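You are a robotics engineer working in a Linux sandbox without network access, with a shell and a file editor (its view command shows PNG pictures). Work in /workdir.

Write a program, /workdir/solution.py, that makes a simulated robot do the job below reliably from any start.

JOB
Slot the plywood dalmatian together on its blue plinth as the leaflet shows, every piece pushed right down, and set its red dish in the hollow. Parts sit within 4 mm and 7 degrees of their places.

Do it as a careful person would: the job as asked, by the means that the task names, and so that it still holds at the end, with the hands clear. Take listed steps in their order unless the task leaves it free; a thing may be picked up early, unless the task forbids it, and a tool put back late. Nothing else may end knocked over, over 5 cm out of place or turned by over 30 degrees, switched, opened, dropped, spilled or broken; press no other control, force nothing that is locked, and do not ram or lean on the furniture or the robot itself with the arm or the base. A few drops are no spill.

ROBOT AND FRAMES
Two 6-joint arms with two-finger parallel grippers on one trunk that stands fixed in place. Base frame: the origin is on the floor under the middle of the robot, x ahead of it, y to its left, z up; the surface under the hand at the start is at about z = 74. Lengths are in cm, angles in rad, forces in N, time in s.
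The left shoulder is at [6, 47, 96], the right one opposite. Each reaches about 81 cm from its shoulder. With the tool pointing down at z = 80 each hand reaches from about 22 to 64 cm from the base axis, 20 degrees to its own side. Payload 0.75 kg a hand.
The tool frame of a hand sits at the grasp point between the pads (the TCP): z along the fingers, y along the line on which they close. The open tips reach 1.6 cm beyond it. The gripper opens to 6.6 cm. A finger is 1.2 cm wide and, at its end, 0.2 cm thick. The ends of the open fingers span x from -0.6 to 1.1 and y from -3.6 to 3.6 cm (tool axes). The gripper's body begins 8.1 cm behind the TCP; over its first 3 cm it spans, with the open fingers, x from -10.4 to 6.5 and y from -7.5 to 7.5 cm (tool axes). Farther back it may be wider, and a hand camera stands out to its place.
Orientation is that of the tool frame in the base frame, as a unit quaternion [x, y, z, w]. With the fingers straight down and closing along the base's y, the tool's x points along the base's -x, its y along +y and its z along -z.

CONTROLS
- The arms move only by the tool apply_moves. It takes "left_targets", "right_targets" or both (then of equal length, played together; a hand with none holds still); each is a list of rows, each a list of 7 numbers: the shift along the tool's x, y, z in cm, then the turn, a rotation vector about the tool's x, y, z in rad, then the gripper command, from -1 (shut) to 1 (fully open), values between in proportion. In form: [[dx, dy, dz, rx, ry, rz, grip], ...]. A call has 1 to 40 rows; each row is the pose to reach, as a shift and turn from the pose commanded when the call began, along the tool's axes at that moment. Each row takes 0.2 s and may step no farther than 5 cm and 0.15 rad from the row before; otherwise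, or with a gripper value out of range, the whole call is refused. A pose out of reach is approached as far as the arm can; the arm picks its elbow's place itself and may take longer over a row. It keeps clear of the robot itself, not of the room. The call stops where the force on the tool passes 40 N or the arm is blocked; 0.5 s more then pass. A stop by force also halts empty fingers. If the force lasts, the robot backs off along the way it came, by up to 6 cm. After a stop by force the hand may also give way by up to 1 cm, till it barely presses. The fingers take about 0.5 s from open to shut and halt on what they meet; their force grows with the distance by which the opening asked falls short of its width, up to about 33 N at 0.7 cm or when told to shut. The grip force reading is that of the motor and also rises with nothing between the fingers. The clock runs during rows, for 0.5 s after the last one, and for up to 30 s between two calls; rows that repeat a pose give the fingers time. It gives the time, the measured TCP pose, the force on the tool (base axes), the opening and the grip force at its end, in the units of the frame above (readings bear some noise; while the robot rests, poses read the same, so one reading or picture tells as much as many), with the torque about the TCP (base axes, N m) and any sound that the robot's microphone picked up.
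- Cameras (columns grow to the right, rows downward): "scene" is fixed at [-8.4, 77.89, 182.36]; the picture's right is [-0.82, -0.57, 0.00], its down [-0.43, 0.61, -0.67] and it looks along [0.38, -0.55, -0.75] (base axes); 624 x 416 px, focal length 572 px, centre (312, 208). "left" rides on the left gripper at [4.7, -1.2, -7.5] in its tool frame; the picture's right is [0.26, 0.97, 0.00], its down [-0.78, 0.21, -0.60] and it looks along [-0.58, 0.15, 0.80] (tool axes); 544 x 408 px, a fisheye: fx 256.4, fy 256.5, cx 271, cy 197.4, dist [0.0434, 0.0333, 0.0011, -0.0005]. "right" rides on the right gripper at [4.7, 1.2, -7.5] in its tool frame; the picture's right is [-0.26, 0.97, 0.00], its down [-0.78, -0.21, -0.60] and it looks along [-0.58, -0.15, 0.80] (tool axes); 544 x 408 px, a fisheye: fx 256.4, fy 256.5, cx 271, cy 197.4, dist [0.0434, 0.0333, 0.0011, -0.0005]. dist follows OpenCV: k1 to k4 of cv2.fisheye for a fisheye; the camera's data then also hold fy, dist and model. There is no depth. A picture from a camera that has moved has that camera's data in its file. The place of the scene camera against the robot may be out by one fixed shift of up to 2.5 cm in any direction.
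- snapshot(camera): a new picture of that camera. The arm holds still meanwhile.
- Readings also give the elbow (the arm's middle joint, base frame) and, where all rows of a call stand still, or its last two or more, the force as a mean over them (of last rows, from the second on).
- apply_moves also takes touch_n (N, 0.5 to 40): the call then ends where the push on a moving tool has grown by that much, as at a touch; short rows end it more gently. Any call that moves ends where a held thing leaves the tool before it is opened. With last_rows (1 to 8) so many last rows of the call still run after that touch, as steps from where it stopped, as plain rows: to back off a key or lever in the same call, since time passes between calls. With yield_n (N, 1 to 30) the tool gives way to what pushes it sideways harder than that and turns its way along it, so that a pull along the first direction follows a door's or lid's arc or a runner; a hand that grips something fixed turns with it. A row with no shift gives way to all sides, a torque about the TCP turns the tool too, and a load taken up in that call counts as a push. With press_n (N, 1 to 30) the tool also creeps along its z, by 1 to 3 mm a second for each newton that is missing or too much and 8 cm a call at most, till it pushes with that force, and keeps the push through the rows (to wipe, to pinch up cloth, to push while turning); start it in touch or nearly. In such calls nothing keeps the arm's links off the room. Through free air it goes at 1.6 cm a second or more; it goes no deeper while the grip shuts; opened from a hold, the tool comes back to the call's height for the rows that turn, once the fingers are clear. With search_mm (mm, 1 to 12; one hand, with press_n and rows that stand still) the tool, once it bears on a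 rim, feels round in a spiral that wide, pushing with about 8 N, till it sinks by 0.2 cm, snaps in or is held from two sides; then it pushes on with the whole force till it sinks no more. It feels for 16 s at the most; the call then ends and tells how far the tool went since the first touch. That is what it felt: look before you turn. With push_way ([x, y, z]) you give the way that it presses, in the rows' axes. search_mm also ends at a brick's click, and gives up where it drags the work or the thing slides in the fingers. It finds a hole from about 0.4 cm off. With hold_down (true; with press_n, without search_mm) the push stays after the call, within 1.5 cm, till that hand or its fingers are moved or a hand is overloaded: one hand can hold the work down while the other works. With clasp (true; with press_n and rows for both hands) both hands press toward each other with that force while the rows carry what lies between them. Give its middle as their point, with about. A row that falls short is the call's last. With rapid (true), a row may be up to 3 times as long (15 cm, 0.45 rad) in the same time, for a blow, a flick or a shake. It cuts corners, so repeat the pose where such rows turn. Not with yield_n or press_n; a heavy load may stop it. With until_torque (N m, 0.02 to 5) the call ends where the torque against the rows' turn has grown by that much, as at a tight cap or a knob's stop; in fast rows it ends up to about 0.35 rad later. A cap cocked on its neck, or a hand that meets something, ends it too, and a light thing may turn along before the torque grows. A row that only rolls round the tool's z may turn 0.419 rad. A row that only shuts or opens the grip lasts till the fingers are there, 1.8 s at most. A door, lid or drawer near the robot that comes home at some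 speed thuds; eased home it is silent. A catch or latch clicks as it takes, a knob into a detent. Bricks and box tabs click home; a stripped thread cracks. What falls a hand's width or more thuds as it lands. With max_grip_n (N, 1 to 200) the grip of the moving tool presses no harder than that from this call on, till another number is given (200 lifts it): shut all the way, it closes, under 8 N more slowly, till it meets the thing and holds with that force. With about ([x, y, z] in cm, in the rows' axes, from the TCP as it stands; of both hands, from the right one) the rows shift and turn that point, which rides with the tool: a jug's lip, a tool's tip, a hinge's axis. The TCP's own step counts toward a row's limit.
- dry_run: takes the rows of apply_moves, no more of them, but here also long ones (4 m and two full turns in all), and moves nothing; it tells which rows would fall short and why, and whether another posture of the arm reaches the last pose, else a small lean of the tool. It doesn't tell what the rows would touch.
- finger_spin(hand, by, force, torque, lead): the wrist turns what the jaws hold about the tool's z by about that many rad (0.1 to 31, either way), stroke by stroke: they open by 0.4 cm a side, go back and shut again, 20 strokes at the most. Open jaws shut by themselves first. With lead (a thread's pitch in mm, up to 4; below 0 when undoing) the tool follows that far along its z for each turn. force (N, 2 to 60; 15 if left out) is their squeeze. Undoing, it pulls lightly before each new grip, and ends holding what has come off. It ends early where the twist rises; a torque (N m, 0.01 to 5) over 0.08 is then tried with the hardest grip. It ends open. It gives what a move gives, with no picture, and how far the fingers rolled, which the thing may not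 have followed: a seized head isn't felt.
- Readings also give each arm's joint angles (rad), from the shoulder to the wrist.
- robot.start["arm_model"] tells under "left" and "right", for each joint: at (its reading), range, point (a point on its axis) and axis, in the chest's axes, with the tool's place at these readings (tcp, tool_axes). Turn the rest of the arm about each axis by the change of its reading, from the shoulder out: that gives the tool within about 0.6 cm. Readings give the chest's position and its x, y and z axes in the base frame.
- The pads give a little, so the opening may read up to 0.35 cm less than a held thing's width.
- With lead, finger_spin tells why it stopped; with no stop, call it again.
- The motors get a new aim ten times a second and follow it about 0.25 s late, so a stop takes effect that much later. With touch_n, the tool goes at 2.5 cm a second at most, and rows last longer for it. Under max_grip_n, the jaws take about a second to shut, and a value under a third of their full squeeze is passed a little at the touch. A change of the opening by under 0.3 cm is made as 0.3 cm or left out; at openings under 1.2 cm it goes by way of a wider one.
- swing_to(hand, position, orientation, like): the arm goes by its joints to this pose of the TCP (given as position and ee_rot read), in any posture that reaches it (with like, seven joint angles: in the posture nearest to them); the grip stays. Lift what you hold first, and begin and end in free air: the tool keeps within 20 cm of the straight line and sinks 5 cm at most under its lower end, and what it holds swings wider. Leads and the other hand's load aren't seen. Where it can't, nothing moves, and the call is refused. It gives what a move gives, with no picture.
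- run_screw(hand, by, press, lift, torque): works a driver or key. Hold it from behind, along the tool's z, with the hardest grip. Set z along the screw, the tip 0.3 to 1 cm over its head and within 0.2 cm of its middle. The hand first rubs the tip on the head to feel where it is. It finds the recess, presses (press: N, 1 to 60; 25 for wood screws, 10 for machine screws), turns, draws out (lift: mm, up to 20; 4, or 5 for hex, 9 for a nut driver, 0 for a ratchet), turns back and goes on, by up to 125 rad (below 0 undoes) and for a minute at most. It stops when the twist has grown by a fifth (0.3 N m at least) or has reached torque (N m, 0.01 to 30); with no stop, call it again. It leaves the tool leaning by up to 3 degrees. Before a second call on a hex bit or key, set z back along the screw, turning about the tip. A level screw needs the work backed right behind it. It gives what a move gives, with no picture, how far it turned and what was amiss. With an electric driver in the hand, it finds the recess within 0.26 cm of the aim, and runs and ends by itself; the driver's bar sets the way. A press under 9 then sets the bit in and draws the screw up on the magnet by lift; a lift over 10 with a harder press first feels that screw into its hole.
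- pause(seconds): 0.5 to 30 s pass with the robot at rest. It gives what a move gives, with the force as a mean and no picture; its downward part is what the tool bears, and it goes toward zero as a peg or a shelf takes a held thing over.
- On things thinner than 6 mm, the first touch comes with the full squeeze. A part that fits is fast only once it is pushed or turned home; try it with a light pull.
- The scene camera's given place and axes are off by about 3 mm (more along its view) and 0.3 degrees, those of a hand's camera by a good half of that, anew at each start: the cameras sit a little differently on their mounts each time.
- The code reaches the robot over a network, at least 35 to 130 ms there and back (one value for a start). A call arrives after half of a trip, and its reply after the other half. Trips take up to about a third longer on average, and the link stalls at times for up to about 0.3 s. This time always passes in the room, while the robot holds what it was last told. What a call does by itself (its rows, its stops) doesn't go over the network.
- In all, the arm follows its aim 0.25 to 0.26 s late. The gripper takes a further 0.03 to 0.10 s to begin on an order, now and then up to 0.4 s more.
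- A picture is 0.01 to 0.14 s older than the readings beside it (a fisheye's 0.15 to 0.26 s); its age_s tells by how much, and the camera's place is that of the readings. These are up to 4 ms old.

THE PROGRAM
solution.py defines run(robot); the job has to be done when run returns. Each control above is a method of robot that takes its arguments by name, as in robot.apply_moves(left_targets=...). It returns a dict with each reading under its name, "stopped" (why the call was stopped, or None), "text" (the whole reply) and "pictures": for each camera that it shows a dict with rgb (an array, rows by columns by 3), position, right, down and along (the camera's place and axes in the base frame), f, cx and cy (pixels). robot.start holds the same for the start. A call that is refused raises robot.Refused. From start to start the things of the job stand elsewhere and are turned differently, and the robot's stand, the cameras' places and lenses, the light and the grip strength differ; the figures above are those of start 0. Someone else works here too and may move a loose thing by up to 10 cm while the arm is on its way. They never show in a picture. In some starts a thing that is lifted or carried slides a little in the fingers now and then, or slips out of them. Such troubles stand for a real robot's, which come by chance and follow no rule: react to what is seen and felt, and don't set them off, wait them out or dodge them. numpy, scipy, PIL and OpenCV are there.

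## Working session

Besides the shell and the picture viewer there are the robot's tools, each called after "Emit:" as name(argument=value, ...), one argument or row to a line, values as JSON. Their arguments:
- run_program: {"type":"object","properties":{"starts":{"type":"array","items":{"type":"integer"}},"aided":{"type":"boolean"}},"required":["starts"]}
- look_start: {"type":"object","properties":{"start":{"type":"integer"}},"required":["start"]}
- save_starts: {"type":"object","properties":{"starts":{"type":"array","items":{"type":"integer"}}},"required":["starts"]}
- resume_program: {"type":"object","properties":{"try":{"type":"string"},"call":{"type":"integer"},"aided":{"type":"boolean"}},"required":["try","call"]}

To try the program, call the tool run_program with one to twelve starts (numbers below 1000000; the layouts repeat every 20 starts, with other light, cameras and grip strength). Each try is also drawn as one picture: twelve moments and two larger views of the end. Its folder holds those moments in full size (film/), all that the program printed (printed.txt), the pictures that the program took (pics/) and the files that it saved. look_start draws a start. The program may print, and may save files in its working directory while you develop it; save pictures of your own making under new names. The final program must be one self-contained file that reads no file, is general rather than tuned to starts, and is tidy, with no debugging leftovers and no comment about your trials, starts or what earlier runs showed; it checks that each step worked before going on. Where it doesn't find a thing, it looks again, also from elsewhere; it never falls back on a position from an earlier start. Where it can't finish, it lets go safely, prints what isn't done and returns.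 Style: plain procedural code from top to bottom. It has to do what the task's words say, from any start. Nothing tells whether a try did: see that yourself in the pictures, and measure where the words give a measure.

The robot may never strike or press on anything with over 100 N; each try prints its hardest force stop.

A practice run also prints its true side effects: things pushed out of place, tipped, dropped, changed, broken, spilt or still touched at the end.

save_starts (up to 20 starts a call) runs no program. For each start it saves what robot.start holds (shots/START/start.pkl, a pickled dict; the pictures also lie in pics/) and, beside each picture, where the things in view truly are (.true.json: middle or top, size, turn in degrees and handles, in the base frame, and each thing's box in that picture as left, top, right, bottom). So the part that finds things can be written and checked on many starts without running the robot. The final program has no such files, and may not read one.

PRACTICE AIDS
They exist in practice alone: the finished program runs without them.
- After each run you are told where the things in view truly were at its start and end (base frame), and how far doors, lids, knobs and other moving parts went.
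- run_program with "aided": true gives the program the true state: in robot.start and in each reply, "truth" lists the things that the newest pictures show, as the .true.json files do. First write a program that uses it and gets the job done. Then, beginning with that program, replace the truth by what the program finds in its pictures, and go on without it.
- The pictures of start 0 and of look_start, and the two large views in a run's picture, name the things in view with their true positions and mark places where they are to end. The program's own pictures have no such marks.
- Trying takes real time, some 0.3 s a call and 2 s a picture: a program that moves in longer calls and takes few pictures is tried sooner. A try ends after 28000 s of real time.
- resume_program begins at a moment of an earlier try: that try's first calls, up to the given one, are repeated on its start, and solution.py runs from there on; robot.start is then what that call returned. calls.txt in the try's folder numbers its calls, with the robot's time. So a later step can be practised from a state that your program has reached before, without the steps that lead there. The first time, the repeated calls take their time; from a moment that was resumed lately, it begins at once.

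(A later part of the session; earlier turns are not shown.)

```bash
cd /workdir/dev; cat p0_head.py p3_parts.py p4_motion.py
```

```text
import cv2
import numpy as np
from scipy import ndimage, sparse
from scipy.spatial.transform import Rotation as Rot

TABLE_Z = 74.0
EDGE_NOISE = 1.2
BLOOM = 0.45
HANDS = ('left', 'right')
ARMS, WORLD, PIECES, PLAN = {}, {}, {}, {}



# ---------------------------------------------------------------- the kit

def pairs(text):
    return [tuple(float(x) for x in pair.split(',')) for pair in text.split()]


def mirrored(text):
    """A symmetric outline from its right half."""
    half = pairs(text)
    return half + [(-u, v) for u, v in reversed(half) if u > 0]


def slot(u, mouth, floor):
    """A chamfered slot in an outline that runs anticlockwise."""
    s = np.sign(floor - mouth)
    return [(u - 0.36 * s, mouth), (u - 0.215 * s, mouth + 0.28 * s), (u - 0.215 * s, floor),
            (u + 0.215 * s, floor), (u + 0.215 * s, mouth + 0.28 * s), (u + 0.36 * s, mouth)]


def spots(text, colour='spot'):
    """Ellipses, each given by its middle, its two radii and the angle of the first."""
    return [(circle(0, 0, 1) * (a, b) @ turn('z', angle)[:2, :2].T + (u, v), colour)
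            for u, v, a, b, angle in pairs(text)]


def plywood(outline, face='white', marks=()):
    return make_shape(outline, 0.4, face, 'cut', marks)


def dish_shape():
    """A round slab with the rim drawn on it, over a slightly wider foot."""
    top = make_shape(circle(0, 0, 2.15, 32), 2.4, 'dish rim', 'dish', [(circle(0, 0, 1.85, 32), 'dish')], faces=1)
    foot = make_shape(circle(0, 0, 2.28, 32), 0.8, 'dish', 'dish', faces=1)
    return dict(top, feet=[(foot, -0.8)], points=np.r_[top['points'], foot['points'] - (0, 0, 1.6)],
                ways=np.r_[top['ways'], foot['ways']])


SHAPES = {
    'front legs': plywood(mirrored(
        '.95,6.75 1.12,6.65 1.2,6.45 1.2,2.25 .96,1.97 .9,1.83 .9,1.15 1.25,1.15 1.25,.31 1.45,0 2.44,0 2.65,.31 '
        '2.65,1.15 3,1.15 3,1.75 2.86,2.04 2.6,2.28 2.6,7.5 2.7,8 2.7,9.62 2.64,10 2.37,10.5 1.96,10.81 1.41,10.95 '
        '.36,10.95 .215,10.67 .215,9.15'),
        marks=spots('1.9,3.57,.28,.34,166 -1.89,5.15,.33,.39,12 1.69,7.75,.33,.39,122 -1.5,9.13,.42,.49,105')),
    'hind legs': plywood(mirrored(
        '.41,6.75 .61,6.56 .77,5.94 1.06,5.38 1.34,5.09 1.7,4.78 1.7,2.3 1.4,2.01 1.3,1.85 1.3,1.15 1.7,1.15 1.7,.31 '
        '1.9,0 2.9,0 3.1,.31 3.1,1.15 3.5,1.15 3.5,1.74 3.42,1.97 3.28,2.11 2.9,2.3 2.9,5.63 3.06,6.07 3.22,6.73 '
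        '3.29,7.57 3.23,8.38 3.02,9.14 2.71,9.73 2.21,10.19 2.09,10.47 1.95,10.66 1.66,10.87 1.31,10.95 .36,10.95 '
        '.215,10.67 .215,9.15'),
        marks=spots('-2.29,3.75,.29,.34,101 2,6.75,.42,.49,9 -2,8.13,.5,.59,170 1.4,9.54,.33,.39,51')),
    'backbone': plywood(
        pairs('-11,6.4 -10.62,2.37 -9.45,0') + slot(-6, 0, 2) + slot(7.2, 0, 2) + pairs('10.8,0 10.98,2.85 10.78,3')
        + slot(9.4, 3, 1.6) + pairs('7.87,3 7.6,3.9 7.4,4')
        + [p for u in (5, 2.8, 0.6, -1.6, -3.8) for p in slot(u, 4, 2)] + pairs('-5.8,4 -6.54,6.2 -6.7,6.4')
        + slot(-8.4, 6.4, 5),
        marks=spots('-.54,1,.41,.49,63 3.86,1,.41,.49,175 8.35,1.22,.33,.38,129 -4.92,1.2,.41,.49,131 '
                    '-9.21,2,.5,.59,42 1.66,2.6,.33,.39,29 -2.73,2.8,.33,.39,99 6.06,2.82,.33,.39,138 '
                    '-7.42,4.4,.41,.49,97')),
    'large rib': plywood(mirrored(
        '.215,3 .215,.28 .36,0 1.19,0 1.63,.07 2.05,.24 2.35,.46 2.69,.9 2.86,1.35 2.9,1.66 2.9,4.2 2.86,4.63 '
        '2.68,5.14 2.4,5.49 2.05,5.77 1.61,5.95 1.21,6'),
        marks=spots('-1.49,1.61,.33,.39,106 1.8,2.41,.5,.59,144 -.2,4,.25,.29,45 -1.7,4.2,.55,.64,58 1.2,5,.38,.44,7')),
    'small rib': plywood(mirrored(
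        '.215,1.8 .215,.28 .36,0 1.2,.02 1.56,.15 1.74,.29 1.99,.62 2.1,1 2.1,3.3 2.04,3.68 1.81,4.06 1.46,4.31 '
        '1.15,4.4'),
        marks=spots('-1.2,1.41,.37,.44,175 1.09,3.01,.46,.54,164 -.8,3.6,.25,.29,89')),
    'collar': plywood(mirrored(
        '.215,1.2 .215,.28 .36,0 1.2,0 1.78,.17 2,.4 2.17,.72 2.3,1.2 2.3,3.93 2.15,4.49 1.98,4.75 1.71,4.96 1.3,5.1 '
        '.36,5.1 .215,4.82 .215,3.9'), 'red', spots('1.4,2.58,.3,.3,0 -1.4,2.58,.3,.3,0', 'stud')),
    'rump': plywood(mirrored(
        '.215,1.8 .215,.28 .36,0 1.72,0 2.19,.16 2.46,.42 2.59,.74 2.59,2.47 2.47,2.94 1.56,5.08 1.34,5.33 1.07,5.46 '
        '.73,5.5 .36,5.5 .215,5.22 .215,4.4'),
        marks=spots('1.59,1.02,.29,.34,99 -1.4,2.01,.5,.59,128 1.19,3.21,.33,.39,6')),
    'tail': plywood(
        pairs('-1.55,.15 -1.43,0') + slot(-0.47, 0, 1.25)
        + pairs('.95,0 1.09,.1 1.09,2 1.33,2.73 1.48,3.27 1.55,3.98 1.54,4.44 1.39,5.19 1.17,5.69 .77,6.38 .45,6.6 '
                '.24,6.59 .06,6.48 .02,6.27 .33,5.73 .52,5.25 .59,4.68 .5,3.98 .39,3.6 .15,3.1 -.31,2.5 -.63,2.2 '
                '-.93,2.01 -1.49,1.96 -1.55,1.78'),
        marks=spots('.63,3,.34,.4,73 1.04,4.58,.26,.3,166 .45,6.15,.42,.42,0')),
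    'head': plywood(
        pairs('-3.83,4.43 -3.9,4.06 -3.89,3.27 -3.77,2.92 -3.51,2.66 -3.28,2.56 -2.9,2.53 -.95,2.53 -.62,2.32 -.49,2 '
              '-.49,0') + slot(1.92, 0, 1.4)
        + pairs('3.52,0 3.52,3.11 3.59,3.41 3.79,3.77 3.9,4.48 3.78,5.11 3.42,5.74 2.88,6.21 2.18,6.52')
        + slot(1.53, 6.58, 5) + pairs('.5,6.51 -.2,6.2 -.66,5.83 -1.12,5.14 -1.31,4.94 -1.51,4.85')
        + slot(-2.27, 4.84, 4.34) + pairs('-3.21,4.84 -3.46,4.78 -3.69,4.62'),
        marks=spots('1.01,1.64,.42,.5,20 -.88,3.34,.21,.25,120 2.92,3.63,.42,.5,97 -3.6,4.26,.45,.5,153 .03,5.03,.32,.32,0')),
    'bone': plywood(mirrored(
        '.215,1.4 .215,1 .36,.75 1.6,.75 1.65,.3 1.9,.06 2.25,0 2.6,.1 2.9,.4 3,.78 2.9,1.15 2.7,1.45 2.9,1.75 3,2.12 '
        '2.9,2.5 2.6,2.8 2.25,2.9 1.9,2.84 1.65,2.6 1.6,2.15'), 'tan'),
    'ears': plywood(mirrored(
        '.215,1.95 .215,1.07 .36,.8 1.26,.8 1.4,.67 1.68,.26 2,.02 2.6,0 2.79,.11 3,.43 3.13,.87 3.19,1.43 3.13,2.11 '
        '2.98,2.77 2.65,3.49 2.35,3.85 2.06,4.06 1.7,4.1 1.43,4.04 1.14,4.1'), 'black'),
    'dish': dish_shape(),
    'plinth': make_shape(
        rectangle(0, 0, 30, 13), 2.8, 'blue', 'blue side',
        [(rectangle(u, side * v, 0.68, 1.68), 'blue slot') for u, v in ((-6.4, 1.95), (6.8, 2.4)) for side in (1, -1)]
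        + [(circle(-11.17, -3.29, 2.35, 32), 'hollow')], 0.3),
    'rack': make_shape(rectangle(0, 0, 24, 21), 2.4, 'wood', 'wood side', step=0.3)}

UPRIGHT = turn('x', 90)

# Each rack's pieces, with their places (u, v) on it.
RACKS = {
    'left rack': {'hind legs': (-7.2, 8.25), 'front legs': (1.0, 8.25), 'rump': (8.2, 8.25),
                  'large rib a': (-7.15, 0.75), 'small rib a': (0.85, 0.75), 'large rib b': (8.1, 0.75),
                  'ears': (-7.2, -6.75), 'large rib c': (1.05, -6.75), 'small rib b': (8.2, -6.75)},
    'right rack': {'backbone': (0.0, 8.25), 'head': (-6.2, 0.75), 'tail': (2.2, 0.75), 'collar': (8.45, 0.75),
                   'bone': (-6.25, -6.75), 'dish': (5.0, -5.8)}}


def kind_of(name):
    return name[:-2] if 'rib' in name else name.split()[-1] if 'rack' in name else name


def racked(rack, name):
    """A piece's pose on its rack."""
    u, v = RACKS[rack][name]
    return pose((u, v, 1.2)) if name == 'dish' else pose((u, v, 0), UPRIGHT)


# The leaflet's steps. For each piece: its place (u, z) on the plinth and the pieces that it slots into.
STEPS = {
    'dish': (-11.17, 2.0, ()),
    'front legs': (-6.4, 0.25, ()),
    'hind legs': (6.8, 0.25, ()),
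    'backbone': (-0.4, 7.4, ('front legs', 'hind legs')),
    'large rib a': (-4.2, 6.4, ('backbone',)),
    'large rib b': (-2.0, 6.4, ('backbone',)),
    'large rib c': (0.2, 6.4, ('backbone',)),
    'small rib a': (2.4, 7.6, ('backbone',)),
    'small rib b': (4.6, 7.6, ('backbone',)),
    'collar': (-8.8, 11.2, ('backbone',)),
    'rump': (9.0, 7.2, ('backbone',)),
    'tail': (9.47, 10.35, ('rump',)),
    'head': (-10.72, 13.7, ('collar',)),
    'bone': (-12.99, 16.64, ('head',)),
    'ears': (-9.19, 16.75, ('head',))}

# For each kind of piece: the points (u, v) that have to meet their slots, and the heights above its place at
# which it can catch on a rim: first where the two slots' mouths meet, then where a mouth meets a slot's floor.
JOINTS = {
    'dish': ([(2, 0), (0, 2), (-2, 0), (0, -2)], [0.6]), 'front legs': ([(-1.95, 0), (1.95, 0)], [1.15]),
    'hind legs': ([(-2.4, 0), (2.4, 0)], [1.15]), 'backbone': ([(-6, 2), (7.2, 2)], [3.8, 2.0]),
    'large rib': ([(0, 3)], [5.0, 3.0, 2.0]), 'small rib': ([(0, 1.8)], [3.8, 2.0]),
    'collar': ([(0, 1.2)], [2.6, 1.4]), 'rump': ([(0, 1.8)], [3.2, 1.8]), 'tail': ([(-0.47, 1.25)], [2.35, 1.25]),
    'head': ([(1.92, 1.4)], [2.6, 1.4]), 'bone': ([(0, 1.4)], [1.15, 0.65]), 'ears': ([(0, 1.95)], [2.73, 1.58])}
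LENGTHWISE = ('backbone', 'tail', 'head')
HOLLOW_V = -3.29

# Where the fingertips go on each kind of piece: (u, v, the way along u that the wrist leans).
GRIPS = {
    'front legs': [(0.3, 7.8, 1)], 'hind legs': [(0.3, 7.8, 1)], 'large rib': [(1.45, 4.05, 1)],
    'small rib': [(1.35, 2.6, 1)], 'collar': [(1.1, 2.7, 1)], 'rump': [(1.0, 3.1, 1)], 'ears': [(1.5, 2.1, 1)],
    'bone': [(2.0, 1.75, 1)], 'head': [(1.5, 3.7, -1), (2.1, 3.7, 1)], 'tail': [(1.2, 3.3, -1), (0.5, 3.3, 1)],
    'backbone': [(0.2, 1.9, -1), (-2.0, 1.9, -1), (-6.9, 4.0, -1), (-1.2, 1.9, 1), (3.2, 1.9, 1), (5.5, 1.9, 1)]}

# The head's slots for the bone and the ears, and the grips that stay free once other pieces are slotted in.
HEAD_SLOTS = np.array([(-2.27, 4.34, 0), (1.53, 5.0, 0)])
LATE_GRIPS = {'head': [(2.9, 4.4, 1), (0.2, 4.2, -1)], 'front legs': [(1.8, 9.5, 1)], 'hind legs': [(2.1, 8.9, 1)]}
FINGERTIP = np.array([0.45, 0.0, 1.65])


def seated(name, way=1):
    """A piece's pose on the plinth; a piece that stands across the dog may face either way."""
    u, z = STEPS[name][:2]
    if name == 'dish':
        return pose((u, HOLLOW_V, z), turn('z', way))
    return pose((u, 0, z), UPRIGHT if name in LENGTHWISE else turn('z', 90 * way) @ UPRIGHT)


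def joint_points(name):
    return np.array([(u, v, 0) for u, v in JOINTS[kind_of(name)][0]])


def joint_frame(name):
    return pose(joint_points(name).mean(0))


def hand_for(name):
    return 'left' if name in RACKS['left rack'] else 'right'


# ---------------------------------------------------------------- moving the soft arms

FULL_OPENING = 6.6
FRICTION_LAG = np.array([5, 12, 5, 3, 3, 5]) * 1e-3
LEAST_MOVE = np.array([1.5, 2, 2, 3, 3, 3]) * 1e-3
JOINT_NOISE = np.array([2, 2.5, 5, 3, 4, 3]) * 1e-3
STIFFNESS = np.array([63, 200, 200, 40, 70, 20]) * 100


def note_readings(reply):
    for hand in HANDS:
        arm = ARMS[hand]
        arm['read'] = pose(reply[hand + '_position'], Rot.from_quat(reply[hand + '_ee_rot']).as_matrix())
        arm['q'] = joints_for(hand, arm['read'])
        arm['opening'], arm['force'] = reply[hand + '_gripper_width'], reply[hand + '_force']


def start_arms(start):
    """Each joint rests off its command by a sag, and by a lag against the way it moved: 'trail' learns both."""
    for hand in HANDS:
        ARMS[hand] = {'grip': FULL_OPENING, 'trail': np.c_[np.zeros(6), FRICTION_LAG], 'residue': np.eye(4),
                      'trail doubt': np.tile(np.diag([8e-3, 2e-3]) ** 2, (6, 1, 1)), 'way': np.zeros(6),
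                      'midplane': 0.0}
    note_readings(start)
    for arm in ARMS.values():
        arm['command'] = arm['q'].copy()


def learn_trail(arm, moved, travel):
    arm['trail doubt'] += np.diag([1.2e-2, 2e-3]) ** 2 * min(travel, 0.5) + np.diag([8e-4, 2e-4]) ** 2
    for j in np.nonzero(moved)[0]:
        h, P = np.array([1, -arm['way'][j]]), arm['trail doubt'][j]
        gain = P @ h / (h @ P @ h + JOINT_NOISE[j] ** 2)
        arm['trail'][j] += gain * (arm['q'][j] - arm['command'][j] - h @ arm['trail'][j])
        P -= np.outer(gain, h @ P)
    arm['trail'][:, 1] = np.clip(arm['trail'][:, 1], 0.6 * FRICTION_LAG, 1.7 * FRICTION_LAG)


def forget_command(arm):
    """After a move that the robot ended in its own way, the command lies somewhere near the readings."""
    arm['command'], arm['trail'][:, 0] = arm['q'].copy(), 0
    arm['trail doubt'][:, 0, 0] += 12e-3 ** 2


def send(robot, hand, commands, **options):
    """Plays these joint commands, split into rows that are short enough. Tells whether they ran to their end."""
    arm = ARMS[hand]
    rows = [arm['command']]
    for q in commands:
        d = gap(chain(hand, rows[-1])[0], chain(hand, q)[0])
        n = int(max(np.linalg.norm(d[:3]) / 4, np.linalg.norm(d[3:]) / 0.12)) + 1
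        rows += list(np.linspace(rows[-1], q, n + 1)[1:])
    grip = float(np.clip(2 * arm['grip'] / FULL_OPENING - 1, -1, 1))
    for first in range(1, len(rows), 40):
        base = chain(hand, arm['command'])[0]
        targets = [gap(base, chain(hand, q)[0]).tolist() + [grip] for q in rows[first:first + 40]]
        reply = robot.apply_moves(**{hand + '_targets': targets}, **options)
        note_readings(reply)
        arm['command'] = rows[first:first + 40][-1]
        if reply['stopped'] or 'as far as' in reply['text']:
            forget_command(arm)
            return False
    return True


def follow(robot, hand, path, free=True, **options):
    """Moves the joints through these readings, leading each joint by its sag and lag."""
    arm = ARMS[hand]
    sag, lag = arm['trail'].T
    begin = last = arm['q']
    commands, slid = [arm['command']], np.zeros(6)
    for q in path:
        moves = np.abs(q - last) > LEAST_MOVE
        way = np.where(moves, np.sign(q - last), arm['way'])
        lead = np.where(moves, way * lag - sag, commands[-1] - last)
        if (way != arm['way']).any():
            commands.append(np.where(way != arm['way'], last + lead, commands[-1]))
        slid = np.where(way == arm['way'], slid, 0) + moves * np.abs(q - last)
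        last, arm['way'] = np.where(moves, q, last), way
        commands.append(np.where(moves, q + lead, commands[-1]))
    arrived = send(robot, hand, commands[1:] + commands[-1:], **options)
    if arrived and free:
        slid = np.minimum(slid, np.abs(arm['q'] - begin) + 0.02 * (len(path) > 1))
        learn_trail(arm, slid > 3e-3, np.abs(arm['q'] - begin)[:3].sum())
    return arrived


def shove(robot, hand, path):
    """Moves the joints through these readings against a load, adding what level force the fingertips need."""
    arm, force = ARMS[hand], np.zeros(2)
    sag, lag = arm['trail'].T
    for q in path + path[-1:] * 2:
        T, points, axes = chain(hand, q)
        lever = np.cross(axes, apply(T, FINGERTIP) - points)[:, :2]
        give = lever / STIFFNESS[:, None]
        arm['way'] = np.where(np.abs(q - arm['q']) > LEAST_MOVE, np.sign(q - arm['q']), arm['way'])
        command = q + arm['way'] * lag - sag + give @ force
        if not send(robot, hand, list(np.linspace(arm['command'], command, 4)[1:]) + [command]):
            return
        miss = apply(T, FINGERTIP) - apply(arm['read'], FINGERTIP)
        force += 0.8 * np.linalg.solve(lever.T @ give + 0.06 * np.eye(2), miss[:2])
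        DEBUG('   shove', miss, force, FORCE(hand))
        stuck = max(np.linalg.norm(force), np.linalg.norm(arm['force'])) > 24 or abs(miss[2]) > 1.1
        if stuck or (q is path[-1] and np.linalg.norm(miss[:2]) < 0.3):
            return


def set_grip(robot, hand, opening, **options):
    ARMS[hand]['grip'] = opening
    send(robot, hand, [ARMS[hand]['command']], **options)
```

```bash
cd /workdir/dev; cat p5_world.py
```

```text
# ---------------------------------------------------------------- where things are

# One Kalman filter holds each arm's joint and tool offsets and each board's x, y and yaw.
BLOCK = {'left': np.arange(0, 12), 'right': np.arange(12, 24), 'plinth': np.arange(24, 27),
         'left rack': np.arange(27, 30), 'right rack': np.arange(30, 33)}
BOARDS = ('plinth', 'left rack', 'right rack')
ARM_SIGMA = np.r_[0.02, 0.025, 0.035, 0.05, 0.05, 0.04, spread(0.4, 0.6)]
BODY_SWAY = np.r_[0.15, 0.04, 0.02, np.radians([0.3, 0.1, 0.2])]
DOG_ADRIFT = np.r_[0.4, 0.4, 0.8, np.radians([2, 4, 2])]
MODEL_NOISE = spread(0.07, 0.15)


def start_world():
    WORLD.update(x=np.zeros(33), P=np.diag(np.r_[ARM_SIGMA, ARM_SIGMA, np.ones(9)] ** 2), known=set(),
                 front=0.0, back=np.inf, hand=None)
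    PLAN.clear()
    PIECES.update({name: {'on': rack, 'pose': racked(rack, name), 'done': False, 'amiss': False, 'allowed': 0.6,
                          'tries': 0} for rack in RACKS for name in RACKS[rack]})
    for hand in HANDS:
        q = joints_for(hand, leaning((40, -15 * SENSE[hand], 85), 180, 0))
        update_world(lambda x: (true_tool(hand, q, x) - chain(hand, q)[0])[:3, 3], BLOCK[hand], np.eye(3) * 0.7 ** 2)


def true_tool(hand, q, x=None):
    offsets = (WORLD['x'] if x is None else x)[BLOCK[hand]]
    return chain(hand, q + offsets[:6])[0] @ nudge(offsets[6:])


def tool_now(hand):
    """The tool's true pose, including what the last picture showed beyond the model."""
    return true_tool(hand, ARMS[hand]['q']) @ ARMS[hand]['residue']


def joints_to(hand, T):
    """The joint readings at which the tool truly has this pose."""
    offsets = WORLD['x'][BLOCK[hand]]
    return joints_for(hand, T @ inv(nudge(offsets[6:]) @ ARMS[hand]['residue'])) - offsets[:6]


def flat_pose(board, place):
    """The pose of a board that lies on the table at this place (x, y, yaw), or at these places."""
    x, y, yaw = np.moveaxis(place, -1, 0)
    T = np.zeros(x.shape + (4, 4)) + pose((0, 0, TABLE_Z + SHAPES[kind_of(board)]['high'][2]))
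    T[..., 0, 3], T[..., 1, 3] = x, y
    T[..., 0, 0], T[..., 1, 1], T[..., 1, 0], T[..., 0, 1] = np.cos(yaw), np.cos(yaw), np.sin(yaw), -np.sin(yaw)
    return T


def board_pose(board, x=None):
    return flat_pose(board, (WORLD['x'] if x is None else x)[BLOCK[board]])


def pose_of(name):
    if name in BOARDS:
        return board_pose(name)
    on = PIECES[name]['on']
    return (tool_now(on) if on in HANDS else board_pose(on) if on in BOARDS else np.eye(4)) @ PIECES[name]['pose']


def pieces_on(holder):
    return [name for name, piece in PIECES.items() if piece['on'] == holder]


def is_set(name):
    return PIECES[name]['on'] == 'plinth'


def things(boards=BOARDS, hands=()):
    """The names of these boards and of the pieces on them and in these hands."""
    return ([name for board in boards if board in WORLD['known'] for name in [board] + pieces_on(board)]
            + [name for hand in hands for name in pieces_on(hand)])


def bodies_of(names):
    return [(SHAPES[kind_of(name)], pose_of(name)) for name in names]


def slopes(function, x, columns):
    J = np.zeros((len(function(x)), len(x)))
    J[:, columns] = np.array([function(x + 1e-5 * np.eye(len(x))[k]) - function(x) for k in columns]).T / 1e-5
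    return J


def update_world(error, columns, noise):
    """An iterated Kalman update toward error(x) = 0."""
    prior, P = WORLD['x'], WORLD['P']
    x = prior
    for _ in range(3):
        J = slopes(error, x, columns)
        S = J @ P @ J.T + noise
        news = -error(x) - J @ (prior - x)
        gain = P @ J.T @ np.linalg.inv(S)
        x, before = prior + gain @ news, x
        if np.abs(x - before).max() < 2e-3:
            break
    WORLD.update(x=x, P=P - gain @ S @ gain.T)


def loosen(board, cm, degrees, at=None):
    """Adds doubt to a board's pose, and sets it if it is given."""
    k = BLOCK[board]
    WORLD['P'][k, k] += np.array([cm, cm, np.radians(degrees)]) ** 2
    if at is not None:
        WORLD['x'][k] = at


def take_view(robot, hand):
    arm = ARMS[hand]
    picture = robot.snapshot(camera=hand)['pictures'][hand]
    if 'mount' not in arm:
        arm['mount'] = inv(arm['read']) @ camera_pose(picture)
    return dict(make_view(picture, arm['mount'], arm['opening']), hand=hand, q=arm['q'])


def camera_now(hand):
    return tool_now(hand) @ ARMS[hand]['mount']


def share_found(result, members, least=25):
    return result['hits'][members].sum() / max(result['count'][members].sum(), least)


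def with_load(name):
    """A piece and, if it stands on the backbone, all that is slotted into it and so leans with it."""
    if not is_set(name) or name == 'backbone' or not STEPS[name][2]:
        return [name]
    return [name] + [top for other in pieces_on('plinth') if name in STEPS[other][2] for top in with_load(other)]


def loose_group(names, name, T, play):
    return T @ joint_frame(name), [names.index(other) for other in with_load(name)], play


def register(view, board, slack=None, camera=None):
    """Fits a board with its pieces to a view and learns from it. Gives the fit, or None if they aren't there.

    slack: for some pieces, how far each may be off its pose on the board. One piece may be missing altogether,
    and the dog may have come out of the plinth.
    """
    hand, names = view['hand'], things(hands=[view['hand']])
    wanted = [names.index(name) for name in things([board])]
    columns = np.r_[BLOCK[hand], BLOCK[board]]

    def tool_on_board(x):
        return inv(board_pose(board, x)) @ true_tool(hand, view['q'], x)

    expected = tool_on_board(WORLD['x'])
    J = slopes(lambda x: gap(expected, tool_on_board(x)), WORLD['x'], columns)
    sigma = 1.5 * np.sqrt(np.diag(J @ WORLD['P'] @ J.T)) + spread(0.2, 0.6)
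    dog = [names.index(name) for name in pieces_on(board) if board == 'plinth' and STEPS[name][2]]
    loose = [(board_pose(board) @ pose((0, 0, 9)), dog, BODY_SWAY)] if dog else []
    loose += [loose_group(names, name, pose_of(name), slack[name]) for name in STEPS if name in (slack or ())]
    legs = [names.index(name) for name in pieces_on(board) if 'legs' in name]
    adrift = [(board_pose(board) @ pose((0, 0, 3)), legs + dog, DOG_ADRIFT)]
    fits, near = [], camera is not None or sigma[:3].max() < 0.5
    tries = [(False, 1, [])] * int(near) + [(True, 1, [])] + [(True, 1, adrift)] * bool(dog) + [(True, 1.6, [])]
    for search, wider, extra in tries:
        result = fit(view, camera_now(hand) if camera is None else camera, sigma * wider, bodies_of(names), wanted,
                     extra + loose, search)
        fits.append((2 * result['hits'].sum() - result['count'].sum() - 15 * wider - 40 * len(extra), result))
        if extra: DEBUG('  ADRIFT?', view, [(round(s), round(share_found(r, wanted[:1]), 2)) for s, r in fits], [gap(pose_of(names[k]), result['bodies'][k][1])[:3] for k in legs])
        if share_found(result, wanted) > 0.7 and result['hits'][wanted[0]] > 0.5 * result['count'][wanted[0]] - 5:
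            break
    result = max(fits, key=lambda item: item[0])[1]
    worst = max(wanted[1:], key=lambda k: result['count'][k] - 2 * result['hits'][k], default=None)
    if max(share_found(result, wanted, 50), share_found(result, [k for k in wanted if k != worst], 100)) < 0.58:
        return None
    seen = inv(board_pose(board)) @ result['camera'] @ inv(ARMS[hand]['mount'])
    result.update(names=names, board=board_pose(board))
    update_world(lambda x: gap(seen, tool_on_board(x)), columns, result['doubt'][:6, :6] + np.diag(MODEL_NOISE ** 2))
    ARMS[hand]['residue'] = inv(tool_on_board(WORLD['x'])) @ seen
    return result


# ---------------------------------------------------------------- finding the boards

MAP_X, MAP_Y = np.arange(5, 90, 0.5), np.arange(-70, 70, 0.5)


def colour_masks(rgb):
    """Blue, wood, mat and red pixels, after taking out the colour cast that the mat shows.

    Where a colour's strongest channel is overexposed, the other two have to tell it.
    """
    soft = cv2.GaussianBlur(rgb.astype(np.float32), (0, 0), 1.2)
    log, glaring = np.log(soft + 8), soft > 225
    warm, cool = log[..., 0] - log[..., 1], log[..., 2] - log[..., 1]
    pale_blue, pale_wood = glaring[..., 2] & (warm < -0.12), glaring[..., 0] & (cool < -0.2) & (cool > -0.5)
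    mat = (warm < -0.17) & (cool < 0.08) & ~pale_blue
    if mat.sum() > 3000:
        warm = warm - np.clip(np.median(warm[mat]) + 0.4, -0.1, 0.1)
        cool = cool - np.clip(np.median(cool[mat]) + 0.15, -0.1, 0.1)
    return {'plinth': (cool - warm > 0.4) & (cool > 0.13) | pale_blue,
            'rack': (warm > 0.1) & (warm < 0.6) & (cool < -0.22) | pale_wood,
            'mat': (warm < -0.2) & (cool < 0.05) & ~pale_blue, 'dish': warm > 0.7}


def map_points(z):
    return np.stack(np.meshgrid(MAP_X, MAP_Y, z, indexing='ij'), -1)[:, :, 0]


def from_above(view, camera, image, z):
    """An image of the view laid on the level z; not a number where the view doesn't show it."""
    pixels = to_pixels(view['picture'], apply(inv(camera), map_points(z)))
    return np.where(read_at(view['free'].astype(np.float32), pixels) > 0.9,
                    read_at(image.astype(np.float32), pixels), np.nan)


def likely_places(view, board):
    """Poses (x, y, yaw) of the board at the patch of its colour and size, each way round."""
    kind = kind_of(board)
    masks = colour_masks(view['picture']['rgb'])
    other = masks['mat'] | masks['rack' if kind == 'plinth' else 'plinth']
    evidence = from_above(view, camera_now(view['hand']), masks[kind] * 1.2 - other * 0.8 - 0.2, TABLE_Z + 2)
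    evidence = np.nan_to_num(evidence).astype(np.float32)
    if kind == 'rack':
        evidence[:, MAP_Y * SENSE[board.split()[0]] > 12] = 0
    half = SHAPES[kind]['high'][:2]
    offsets = np.stack(np.mgrid[-42:43, -42:43], -1) * 0.5
    best = (0.35 * 16 * half.prod(), None)
    for yaw in np.arange(0, 180, 3):
        beyond = (np.abs(offsets @ turn('z', yaw)[:2, :2]) - half).max(-1)
        score = (cv2.filter2D(evidence, -1, (beyond < 0).astype(np.float32))
                 - cv2.filter2D(np.maximum(evidence, 0), -1, ((beyond > 0.8) & (beyond < 3)).astype(np.float32)))
        i, j = np.unravel_index(score.argmax(), score.shape)
        best = max(best, (score[i, j], (MAP_X[i], MAP_Y[j], yaw)), key=lambda item: item[0])
    if best[1] is None:
        return []
    x, y, yaw = best[1]
    return [np.array([x, y, np.radians(yaw + extra)]) for extra in np.arange(0, 360, 180 if kind == 'plinth' else 90)]


def detect(view, board):
    """Looks for a board anywhere in the view. Tells whether it was found beyond doubt."""
    camera, tries = camera_now(view['hand']), []
    for place in likely_places(view, board):
        T = flat_pose(board, place)
        pixels = to_pixels(view['picture'], apply(inv(camera) @ T, OUTER_POINTS[kind_of(board)]))
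        if read_at(view['free'].astype(np.float32), pixels[None]).mean() < 0.8:
            return False
        bodies = [(SHAPES[kind_of(board)], T)]
        bodies += [(SHAPES[kind_of(name)], T @ PIECES[name]['pose']) for name in pieces_on(board)]
        result = fit(dict(view, pivot=inv(camera) @ T), camera, spread(1.2, 3.5), bodies, range(len(bodies)))
        as_before = board in WORLD['known'] and np.cos(place[2] - WORLD['x'][BLOCK[board]][2]) > 0.75
        tries.append((2 * result['hits'].sum() - result['count'].sum() + 25 * as_before, place, result))
    tries.sort(key=lambda item: -item[0])
    if not tries:
        return False
    score, place, result = tries[0]
    if score < max(50, tries[1][0] + 20) or np.trace(result['doubt'][:3, :3]) > 0.7 ** 2:
        return False
    before = WORLD['x'].copy(), WORLD['P'].copy(), set(WORLD['known'])
    loosen(board, 5, 12, place)
    WORLD['known'].add(board)
    if register(view, board, camera=result['camera']) is None:
        WORLD['x'], WORLD['P'], WORLD['known'] = before
        return False
    return True


def spot_dish(view):
    """Looks for the dish, level or leaning, at each red patch of the view and keeps how it stands.

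    Tells whether it was found.
    """
    camera, best = camera_now(view['hand']), (0.55, None)
    others = bodies_of([name for name in things() if name != 'dish'])
    red = colour_masks(view['picture']['rgb'])['dish'] & view['free']
    sizes, middles = cv2.connectedComponentsWithStats(red.astype(np.uint8))[2:]
    rays = to_rays(view['picture'], middles[1:][sizes[1:, cv2.CC_STAT_AREA] > 200]) @ camera[:3, :3].T
    guesses = [(1.2, 0, 0), (3.8, 0, 0)] + [(z, way, 25) for z in (2.2, 4.5) for way in range(0, 360, 60)]
    for height, way, lean in guesses:
        for ray in rays[rays[:, 2] < -0.3]:
            T = pose(camera[:3, 3] + ray * (TABLE_Z + height - camera[2, 3]) / ray[2],
                     turn('z', way) @ turn('y', lean) @ turn('z', -way))
            if best[0] > 0.75 or T[0, 3] > WORLD['back']:
                continue
            for cm, degrees in ((0.6, 5 + lean / 4), (0.3, 2 + lean / 6)):
                result = fit(view, camera, np.zeros(6), [(SHAPES['dish'], T)] + others, [0],
                             [(T, [0], spread(cm, (degrees, degrees, 0)))])
                T = result['bodies'][0][1]
            if share_found(result, [0], 40) > 0.4: DEBUG('   dish?', view, height, way, lean, share_found(result, [0], 40), result, T[:3, 3], T[:2, 2])
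            best = max(best, (share_found(result, [0], 40) - lean / 500, T), key=lambda item: item[0])
    if best[1] is not None:
        PIECES['dish'].update(on='table', pose=best[1])
    return best[1] is not None


def find_table_ends(views):
    """The table's front edge and the leaflet's foot are where the mat between the racks begins and ends."""
    middle = np.mean([board_pose(rack)[:2, 3] for rack in RACKS], 0)
    lane = np.abs(MAP_Y - middle[1]) < 12
    points = map_points(TABLE_Z)[:, lane]
    seen, mat = np.zeros((2, len(MAP_X)))
    for view in views:
        camera = true_tool(view['hand'], view['q']) @ ARMS[view['hand']]['mount']
        laid = from_above(view, camera, colour_masks(view['picture']['rgb'])['mat'], TABLE_Z)[:, lane]
        hidden = cast(camera[:3, 3], unit(points - camera[:3, 3]).reshape(-1, 3), bodies_of(things()))[2] >= 0
        laid[hidden.reshape(laid.shape)] = np.nan
        seen, mat = seen + np.isfinite(laid).sum(1), mat + np.nansum(laid, 1)
    score = np.r_[0, np.cumsum(2 * mat / (seen + 5) - 0.9 * seen / (seen + 5) - 0.1)]
    k = np.searchsorted(MAP_X, middle[0])
    WORLD['front'], WORLD['back'] = MAP_X[score[:k].argmin()], MAP_X[k + score[k:].argmax() - 1]
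```

```bash
cd /workdir/dev; cat p6_plan.py; cat t4.py tlog.py mk.sh
```

```text
# ---------------------------------------------------------------- reach and room

JOINT_RANGE = np.array([(-3, 3), (-1.7, 1.7), (0, 2.8), (-2.8, 2.8), (0.25, 2.1), (-2.9, 2.9)])
HAND_BOXES = [((2.8, -3.5, -11), (7.0, 3.5, -6.8)), ((-10.4, -7.5, -11.1), (6.5, 7.5, -8.1)),
              ((-5, -5, -25), (5, 5, -11))]
FINGER_BOXES = [((-0.25, -0.55, 0.9), (1.05, 0.55, 1.7)), ((-0.7, -1, -0.3), (1.35, 1, 0.9)),
                ((-1.3, -1.55, -1.7), (1.7, 1.55, -0.3)), ((-1.8, -2.1, -3.2), (2.1, 2.1, -1.7)),
                ((-2.8, -3.6, -8.1), (2.8, 3.6, -3.2))]
FOREARM_RADIUS = 4.5
OUT_OF_REACH = 300
CORNERS = np.array([(x, y, z) for x in (0, 1) for y in (0, 1) for z in (0, 1)])


def raised(T, cm):
    return pose((0, 0, cm)) @ T


def spare_reach(hand, T):
    """How much farther the arm could stretch at this pose, or these poses; negative if a joint can't do it."""
    q = joints_to(hand, T)
    spare = spare_room(hand, T @ inv(nudge(WORLD['x'][BLOCK[hand]][6:])))
    return np.where(((q > JOINT_RANGE[:, 0]) & (q < JOINT_RANGE[:, 1])).all(-1), spare, np.minimum(spare, 0) - 5)


def outer_points(kind):
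    shape = SHAPES[kind]
    if kind in ('plinth', 'rack'):
        u, v = np.meshgrid(*np.linspace(shape['low'], shape['high'], 16).T[:2])
        return np.c_[u.ravel(), v.ravel(), np.full(u.size, shape['high'][2])]
    line = along_outline(shape['outline'], 0.8)[0]
    return np.c_[line, np.full(len(line), 1.2 if kind == 'dish' else 0)]


OUTER_POINTS = {kind: outer_points(kind) for kind in SHAPES}


def cloud_of(placed):
    """Points on these (name, pose) pairs."""
    return np.concatenate([apply(T, OUTER_POINTS[kind_of(name)]) for name, T in placed] + [[(0, 0, -999)]])


def cloud_now():
    return cloud_of([(name, pose_of(name)) for name in things()])


def finger_boxes(opening):
    return [(np.add(low, (0, -opening / 2, 0)), np.add(high, (0, opening / 2, 0))) for low, high in FINGER_BOXES]


def distance(T, boxes, cloud):
    """The least distance from these boxes, given in the frame T, to the points."""
    low, high = np.array(boxes, float).transpose(1, 0, 2)
    points = apply(inv(T), cloud)[:, None]
    beyond = np.maximum(low - points, points - high)
    return (np.linalg.norm(np.maximum(beyond, 0), axis=2) + np.minimum(beyond.max(2), 0)).min()


def off_leaflet(points):
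    return 0.9 * (WORLD['back'] - points[..., 0]) + 0.43 * (points[..., 2] - TABLE_Z)


def room(T, boxes, cloud):
    """The least distance from these boxes, given in the frame T, to the points, the table and the leaflet."""
    corners = apply(T, np.concatenate([low + CORNERS * np.subtract(high, low) for low, high in boxes]))
    return min(distance(T, boxes, cloud), corners[:, 2].min() - TABLE_Z, off_leaflet(corners).min())


def arm_room(hand, T, cloud, boxes=()):
    """The room round the forearm, the hand's body and these further boxes, were the tool at T."""
    elbow, wrist = chain(hand, joints_for(hand, T))[1][2:4]
    along = np.clip((cloud - elbow) @ (wrist - elbow) / FOREARM ** 2, 0, 1)
    forearm = np.linalg.norm(cloud - elbow - along[:, None] * (wrist - elbow), axis=1).min() - FOREARM_RADIUS
    return min(forearm, room(T, HAND_BOXES + list(boxes), cloud))


def room_now(hand, T, cloud):
    """The room round the arm and what it holds, were the tool at T."""
    least = arm_room(hand, T, cloud, finger_boxes(max(ARMS[hand]['opening'], ARMS[hand]['grip'])))
    for name in pieces_on(hand):
        shape = SHAPES[kind_of(name)]
        least = min(least, room(T @ PIECES[name]['pose'], [(shape['low'], shape['high'])], cloud))
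    return least


def shadowed(cloud):
    """The points and others straight below them: what a hand that comes from above has to keep clear of."""
    return np.concatenate([cloud - (0, 0, depth) for depth in np.arange(0, 22, 2)])


def within_reach(hand, T):
    """The pose, drawn level toward the shoulder as far as the arm needs."""
    T = T.copy()
    for _ in range(60):
        if spare_stretch(hand, T) > 0.7:
            break
        T[:2, 3] -= 0.5 * unit(wrist_of(hand, T)[:2])
    return T


def leaned_in(hand, T):
    """The pose, leaned about the fingertips toward the shoulder by the few degrees that the arm may need."""
    tip = pose(apply(T, FINGERTIP))
    for _ in range(6):
        if min(spare_reach(hand, T), spare_reach(hand, raised(T, 4))) > 0.8:
            break
        axis = np.cross(unit(wrist_of(hand, T) * (1, 1, 0)), (0, 0, 1))
        T = tip @ nudge(np.r_[0, 0, 0, np.radians(axis)]) @ inv(tip) @ T
    return T


def clear_above(hand, T, cm):
    """The lowest pose, at least this far above T, that the arm reaches with room round the hand."""
    cloud = cloud_now()
    for height in cm + np.arange(12):
        above = within_reach(hand, raised(T, height))
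        if arm_room(hand, above, cloud, finger_boxes(ARMS[hand]['grip'])) > -0.3:
            break
    return above


def straight(hand, A, B, step=2.0):
    """Joint readings along the straight line from one true pose of the tool to another."""
    d = gap(A, B)
    n = int(max(np.linalg.norm(d[:3]) / step, np.linalg.norm(d[3:]) / 0.1)) + 1
    return [joints_to(hand, A @ nudge(d * k / n)) for k in range(1, n + 1)]


def go(robot, hand, T, step=2.0, **options):
    return follow(robot, hand, straight(hand, tool_now(hand), T, step), **options)


def travel(robot, hand, goal):
    """Goes up, across and down to the goal, as low as keeps the hand and its load clear of things."""
    start, cloud = tool_now(hand), cloud_now()
    ends = [(T[:2, 3], room_now(hand, T, cloud)) for T in (start, goal)]
    best = (np.inf, None)
    for rise in (0, 2, 4, 7, 10, 14, 18):
        A, B = (within_reach(hand, raised(T, max(start[2, 3], goal[2, 3]) + rise - T[2, 3])) for T in (start, goal))
        a, b = joints_to(hand, A), joints_to(hand, B)
        n = int(max(np.abs(b - a)[:3].max() / 0.06, np.abs(b - a).max() / 0.11)) + 1
        path = straight(hand, start, A) + list(np.linspace(a, b, n + 1)[1:]) + straight(hand, B, goal)
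        path, lack = list(np.minimum(path, JOINT_RANGE[:, 1])), 0
        for q in path + list(np.add(path[1:], path[:-1]) / 2):
            T = true_tool(hand, q)
            wanted = min([2.5] + [there - 0.3 + 0.6 * np.linalg.norm(T[:2, 3] - at) for at, there in ends])
            lack += max(wanted - room_now(hand, T, cloud), 0) ** 2
        best = min(best, (lack + rise / 50, path), key=lambda item: item[0])
        if lack < 0.05:
            break
    if best[0] > 1: DEBUG('TIGHT', hand, best[0], [round(float(e[1]), 1) for e in ends], len(LOG))
    arrived = follow(robot, hand, best[1])
    if arrived and np.linalg.norm(gap(goal, tool_now(hand))[:3]) > 1.2:
        go(robot, hand, goal)
    return np.linalg.norm(gap(goal, tool_now(hand))[:3]) < 1.5


def approach(robot, hand, T, near):
    """Travels to a pose unless the tool is already near it."""
    if np.linalg.norm(gap(T, tool_now(hand)) * (1, 1, 1, 8, 8, 8)) > near:
        travel(robot, hand, T)


def glide(robot, hand, T, points, hop=0.0, **options):
    """A short slow move that brings these points of the tool where they are with the tool at T.

    A slight turn is left as it is. With a hop the tool comes from that far above, so that its joints go on
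    without turning back when it is lowered next.
    """
    now, pivot = tool_now(hand), pose(np.mean(points, 0))
    d = gap(now @ pivot, T @ pivot)
    allowed = 0.015 / np.ptp(points, axis=0).max(initial=2)
    d[3:] *= np.clip(1 - allowed / max(np.linalg.norm(d[3:]), 1e-9), 0, 1)
    T = now @ pivot @ nudge(d) @ inv(pivot)
    path = straight(hand, now, raised(T, hop), 0.6 if hop else 0.25)
    return follow(robot, hand, path + (straight(hand, raised(T, hop), T, 0.25) if hop else []), **options)


def settle(robot, hand, T, points, tolerance, tries=4, **options):
    """Corrects until these points of the tool are within the tolerance of where they are with the tool at T."""
    for attempt in range(tries):
        miss = apply(T, points) - apply(tool_now(hand), points)
        blocked = miss[:, 2].max() < -0.4 and ARMS[hand]['force'][2] > 12
        if blocked or np.abs(miss * (1, 1, 0.4)).max() < tolerance * (1 + attempt / tries):
            return
        glide(robot, hand, T, points, **options)


# ---------------------------------------------------------------- choosing grips

def grips_for(name, table=GRIPS):
    """Poses of the tool in the piece's own axes, each with its tilt."""
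    if name == 'dish':
        tools = [(leaning((0, 0, 0.35), bearing, tilt), tilt) for bearing in range(0, 360, 20) for tilt in (10, 20, 30)]
    else:
        grips = table[kind_of(name)]
        grips = grips if name in LENGTHWISE else grips + [(-u, v, -way) for u, v, way in grips]
        tools = [(pose(rotation=UPRIGHT.T) @ leaning((u, 0, v), 90 - 90 * way, tilt), tilt)
                 for u, v, way in grips for tilt in range(5, 55, 5)]
    return [(T @ pose(-FINGERTIP), tilt) for T, tilt in tools]


def set_later(name):
    """Points on the pieces that stand on the plinth and come after this one in the leaflet."""
    return cloud_of([(other, pose_of(other)) for other in list(STEPS)[list(STEPS).index(name) + 1:] if is_set(other)])


def lift_clear(name, grip):
    """How far above its grip the hand has to be for the fingertips to clear the piece and those set later beside it."""
    top = 1.2 if name == 'dish' else SHAPES[kind_of(name)]['high'][1]
    tip = apply(grip, FINGERTIP)[2 if name == 'dish' else 1]
    later = set_later(name) - apply(pose_of(name) @ grip, FINGERTIP)
    return later[np.hypot(*later[:, :2].T) < 5, 2].max(initial=top - tip - 1.5) + 2.5


def ways_to_place(name):
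    """The grips that suit both the rack and the dog so far, each with the piece's seat on the plinth."""
    hand, order = hand_for(name), list(STEPS)
    earlier = order[:order.index(name)]
    on_rack = cloud_of([(other, pose_of(other)) for other in things([hand + ' rack']) if other not in earlier + [name]])
    on_dog = cloud_of([(other, seated(other)) for other in earlier] + [('plinth', np.eye(4))])
    around = cloud_of([(other, pose_of(other)) for other in things() if other not in (name, PIECES[name]['on'])])
    boxes = HAND_BOXES + FINGER_BOXES[3:]
    ways = []
    for grip, tilt in grips_for(name):
        T = pose_of(name) @ grip
        reach = min(spare_reach(hand, T), spare_reach(hand, raised(T, lift_clear(name, grip))))
        free = min(room(T, boxes, on_rack), distance(T, HAND_BOXES, cloud_of([(name, pose_of(name))])))
        finger_room = distance(T, finger_boxes(FULL_OPENING), shadowed(around)) if name == 'dish' else np.inf
        free = min(free, finger_room, 5 - 20 * abs(T[2, 1]))
        for way in range(0, 360, 20) if name == 'dish' else (1,) if name in LENGTHWISE else (1, -1):
            seat = seated(name, way)
            if free > 0.5 and reach > -1.5 and distance(seat @ grip, boxes, on_dog) > 0.5:
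                ways.append({'grip': grip, 'seat': seat, 'tilt': tilt, 'reach': max(reach, 1 + reach / 3),
                             'room': finger_room})
    return ways


def regrip(name):
    """A grip on a set piece that the arm reaches clear of the pieces set after it, or None."""
    hand, later, best = hand_for(name), shadowed(set_later(name)), (-0.3, None)
    others = np.r_[later, cloud_of([(other, pose_of(other)) for other in things() if other != name])]
    grips = [] if 'legs' in name and is_set('backbone') else [(PIECES[name]['grip'], 25)]
    for grip, tilt in grips + (grips_for(name, LATE_GRIPS) if name in LATE_GRIPS else []):
        T = pose_of(name) @ grip
        reach = spare_reach(hand, T)
        free = min(room(T, finger_boxes(clearing(name)), later), arm_room(hand, T, others), reach / 4, 0.6)
        if reach > 0:
            best = max(best, (free - abs(tilt - 25) / 100, grip), key=lambda item: item[0])
    return best[1]


def strain(name, way, plinth, spare=spare_reach):
    """How hard a way of placing the piece is for the arm, with the plinth at this pose or these poses."""
    reach = way['reach']
    for height in (0, JOINTS[kind_of(name)][1][0] + 1.2):
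        reach = np.minimum(reach, spare(hand_for(name), plinth @ raised(way['seat'] @ way['grip'], height)))
    return (12 * np.exp(-np.maximum(reach, 0) / 2) + (OUT_OF_REACH - 20 * np.minimum(reach, 0)) * (reach < 0.5)
            + abs(way['tilt'] - 25) / 10 + 0.4 * max(15 - way['tilt'], 0) + 0.1 * abs(way['grip'][0, 3]))


def best_way(name):
    """The grip and seat that the arm reaches with most ease and room, or None."""
    hand, plinth, best = hand_for(name), board_pose('plinth'), (OUT_OF_REACH, None)
    racks, dog = (cloud_of([(other, pose_of(other)) for other in things(boards) if other != name])
                  for boards in (RACKS, ['plinth']))
    for cost, way in sorted(((strain(name, way, plinth), way) for way in ways_to_place(name)), key=lambda item: item[0]):
        if cost > best[0]:
            break
        free = min(way['room'], arm_room(hand, plinth @ way['seat'] @ way['grip'], racks),
                   arm_room(hand, pose_of(name) @ way['grip'], shadowed(dog)))
        if free > 0.3:
            best = min(best, (cost + 4 * max(2.5 - free, 0), way), key=lambda item: item[0])
    return best[1]

CURRENT=[None]
def STEP(name):
    if CURRENT[0]!=name:
        CURRENT[0]=name
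        pickle.dump((ARMS,WORLD,PIECES),open(f'state_{len(LOG)-1}.pkl','wb'))
        DEBUG('#####',name,len(LOG)-1)
main=build


import pickle, time, traceback
np.set_printoptions(precision=2,suppress=True,linewidth=200)
LOG=[]; OUT=open('debug.txt','w'); LAST={}; FITS=[]; FACES=[]
def DEBUG(*a):
    out=[]
    for x in a:
        if isinstance(x,dict) and 'picture' in x: out.append(f'#{len(LOG)-1}')
        elif isinstance(x,dict) and 'hits' in x:
            out.append(f"[{int(x['hits'].sum())}/{int(x['count'].sum())}]")
        elif isinstance(x,np.ndarray) and x.shape==(6,): out.append(str(x*[1,1,1,57.3,57.3,57.3]))
        elif isinstance(x,float): out.append(f'{x:.2f}')
        else: out.append(str(x))
    print(*out,file=OUT,flush=True)
_fit=fit
def fit(view,camera,sigma,bodies,wanted,loose=(),search=True):
    r=_fit(view,camera,sigma,bodies,wanted,loose,search)
    names={id(s):n for n,s in SHAPES.items()}
    FITS.append(dict(i=len(LOG)-1,hand=view.get('hand'),pivot=view['pivot'],mount=ARMS[view['hand']]['mount'],opening=ARMS[view['hand']]['opening'],camera=camera,sigma=sigma,bodies=[(names[id(s)],T) for s,T in bodies],wanted=list(wanted),loose=list(loose),search=search,pixel=r.get('pixel'),hit=r.get('hit'),hits=r['hits'],count=r['count'],out=r['camera']))
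    return r
def FORCE(h): return LAST[h+'_force']
def TRUTH(robot,name=None):
    r=robot.r.snapshot(camera='scene')
    return [(t['name'],t['centre'],t['yaw'],t['tilt']) for t in r.get('truth',[]) if name is None or t['name'].split()[-1] in name]
class Spy:
    def __init__(s,robot): s.r=robot; s.start=robot.start; s.Refused=robot.Refused; LOG.append(('start',dict(robot.start),{})); s.tag=''
    def __getattr__(s,name):
        f=getattr(s.r,name)
        def g(**kw):
            r=f(**kw); LOG.append(('snap '+s.tag if name=='snapshot' else name,dict(r),{h:ARMS[h]['command'].copy() for h in ARMS}))
            if name!='snapshot': LAST.update(r)
            if name=='apply_moves':
                odd=[l for l in r['text'].split('\n') if ': [' not in l and 'width' not in l and 'grasp_force' not in l and 'clock' not in l and 'stops so far' not in l]
                if odd: DEBUG('NOTE',len(LOG)-1,r['stopped'],odd)
            return r
        return g
def run(robot):
    try: main(Spy(robot))
    except Exception: DEBUG(traceback.format_exc())
    finally: pickle.dump(LOG,open('log.pkl','wb')); pickle.dump(FITS,open('fits.pkl','wb')); pickle.dump(FACES,open('faces.pkl','wb'))
cd /workdir/dev; cat p0_head.py p1_vision.py p2_arm.py p3_parts.py p4_motion.py p5_world.py p6_plan.py $(ls p7_*.py 2>/dev/null) p8_build.py tlog.py $1 > ../solution.py; python3 -m py_compile ../solution.py
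```

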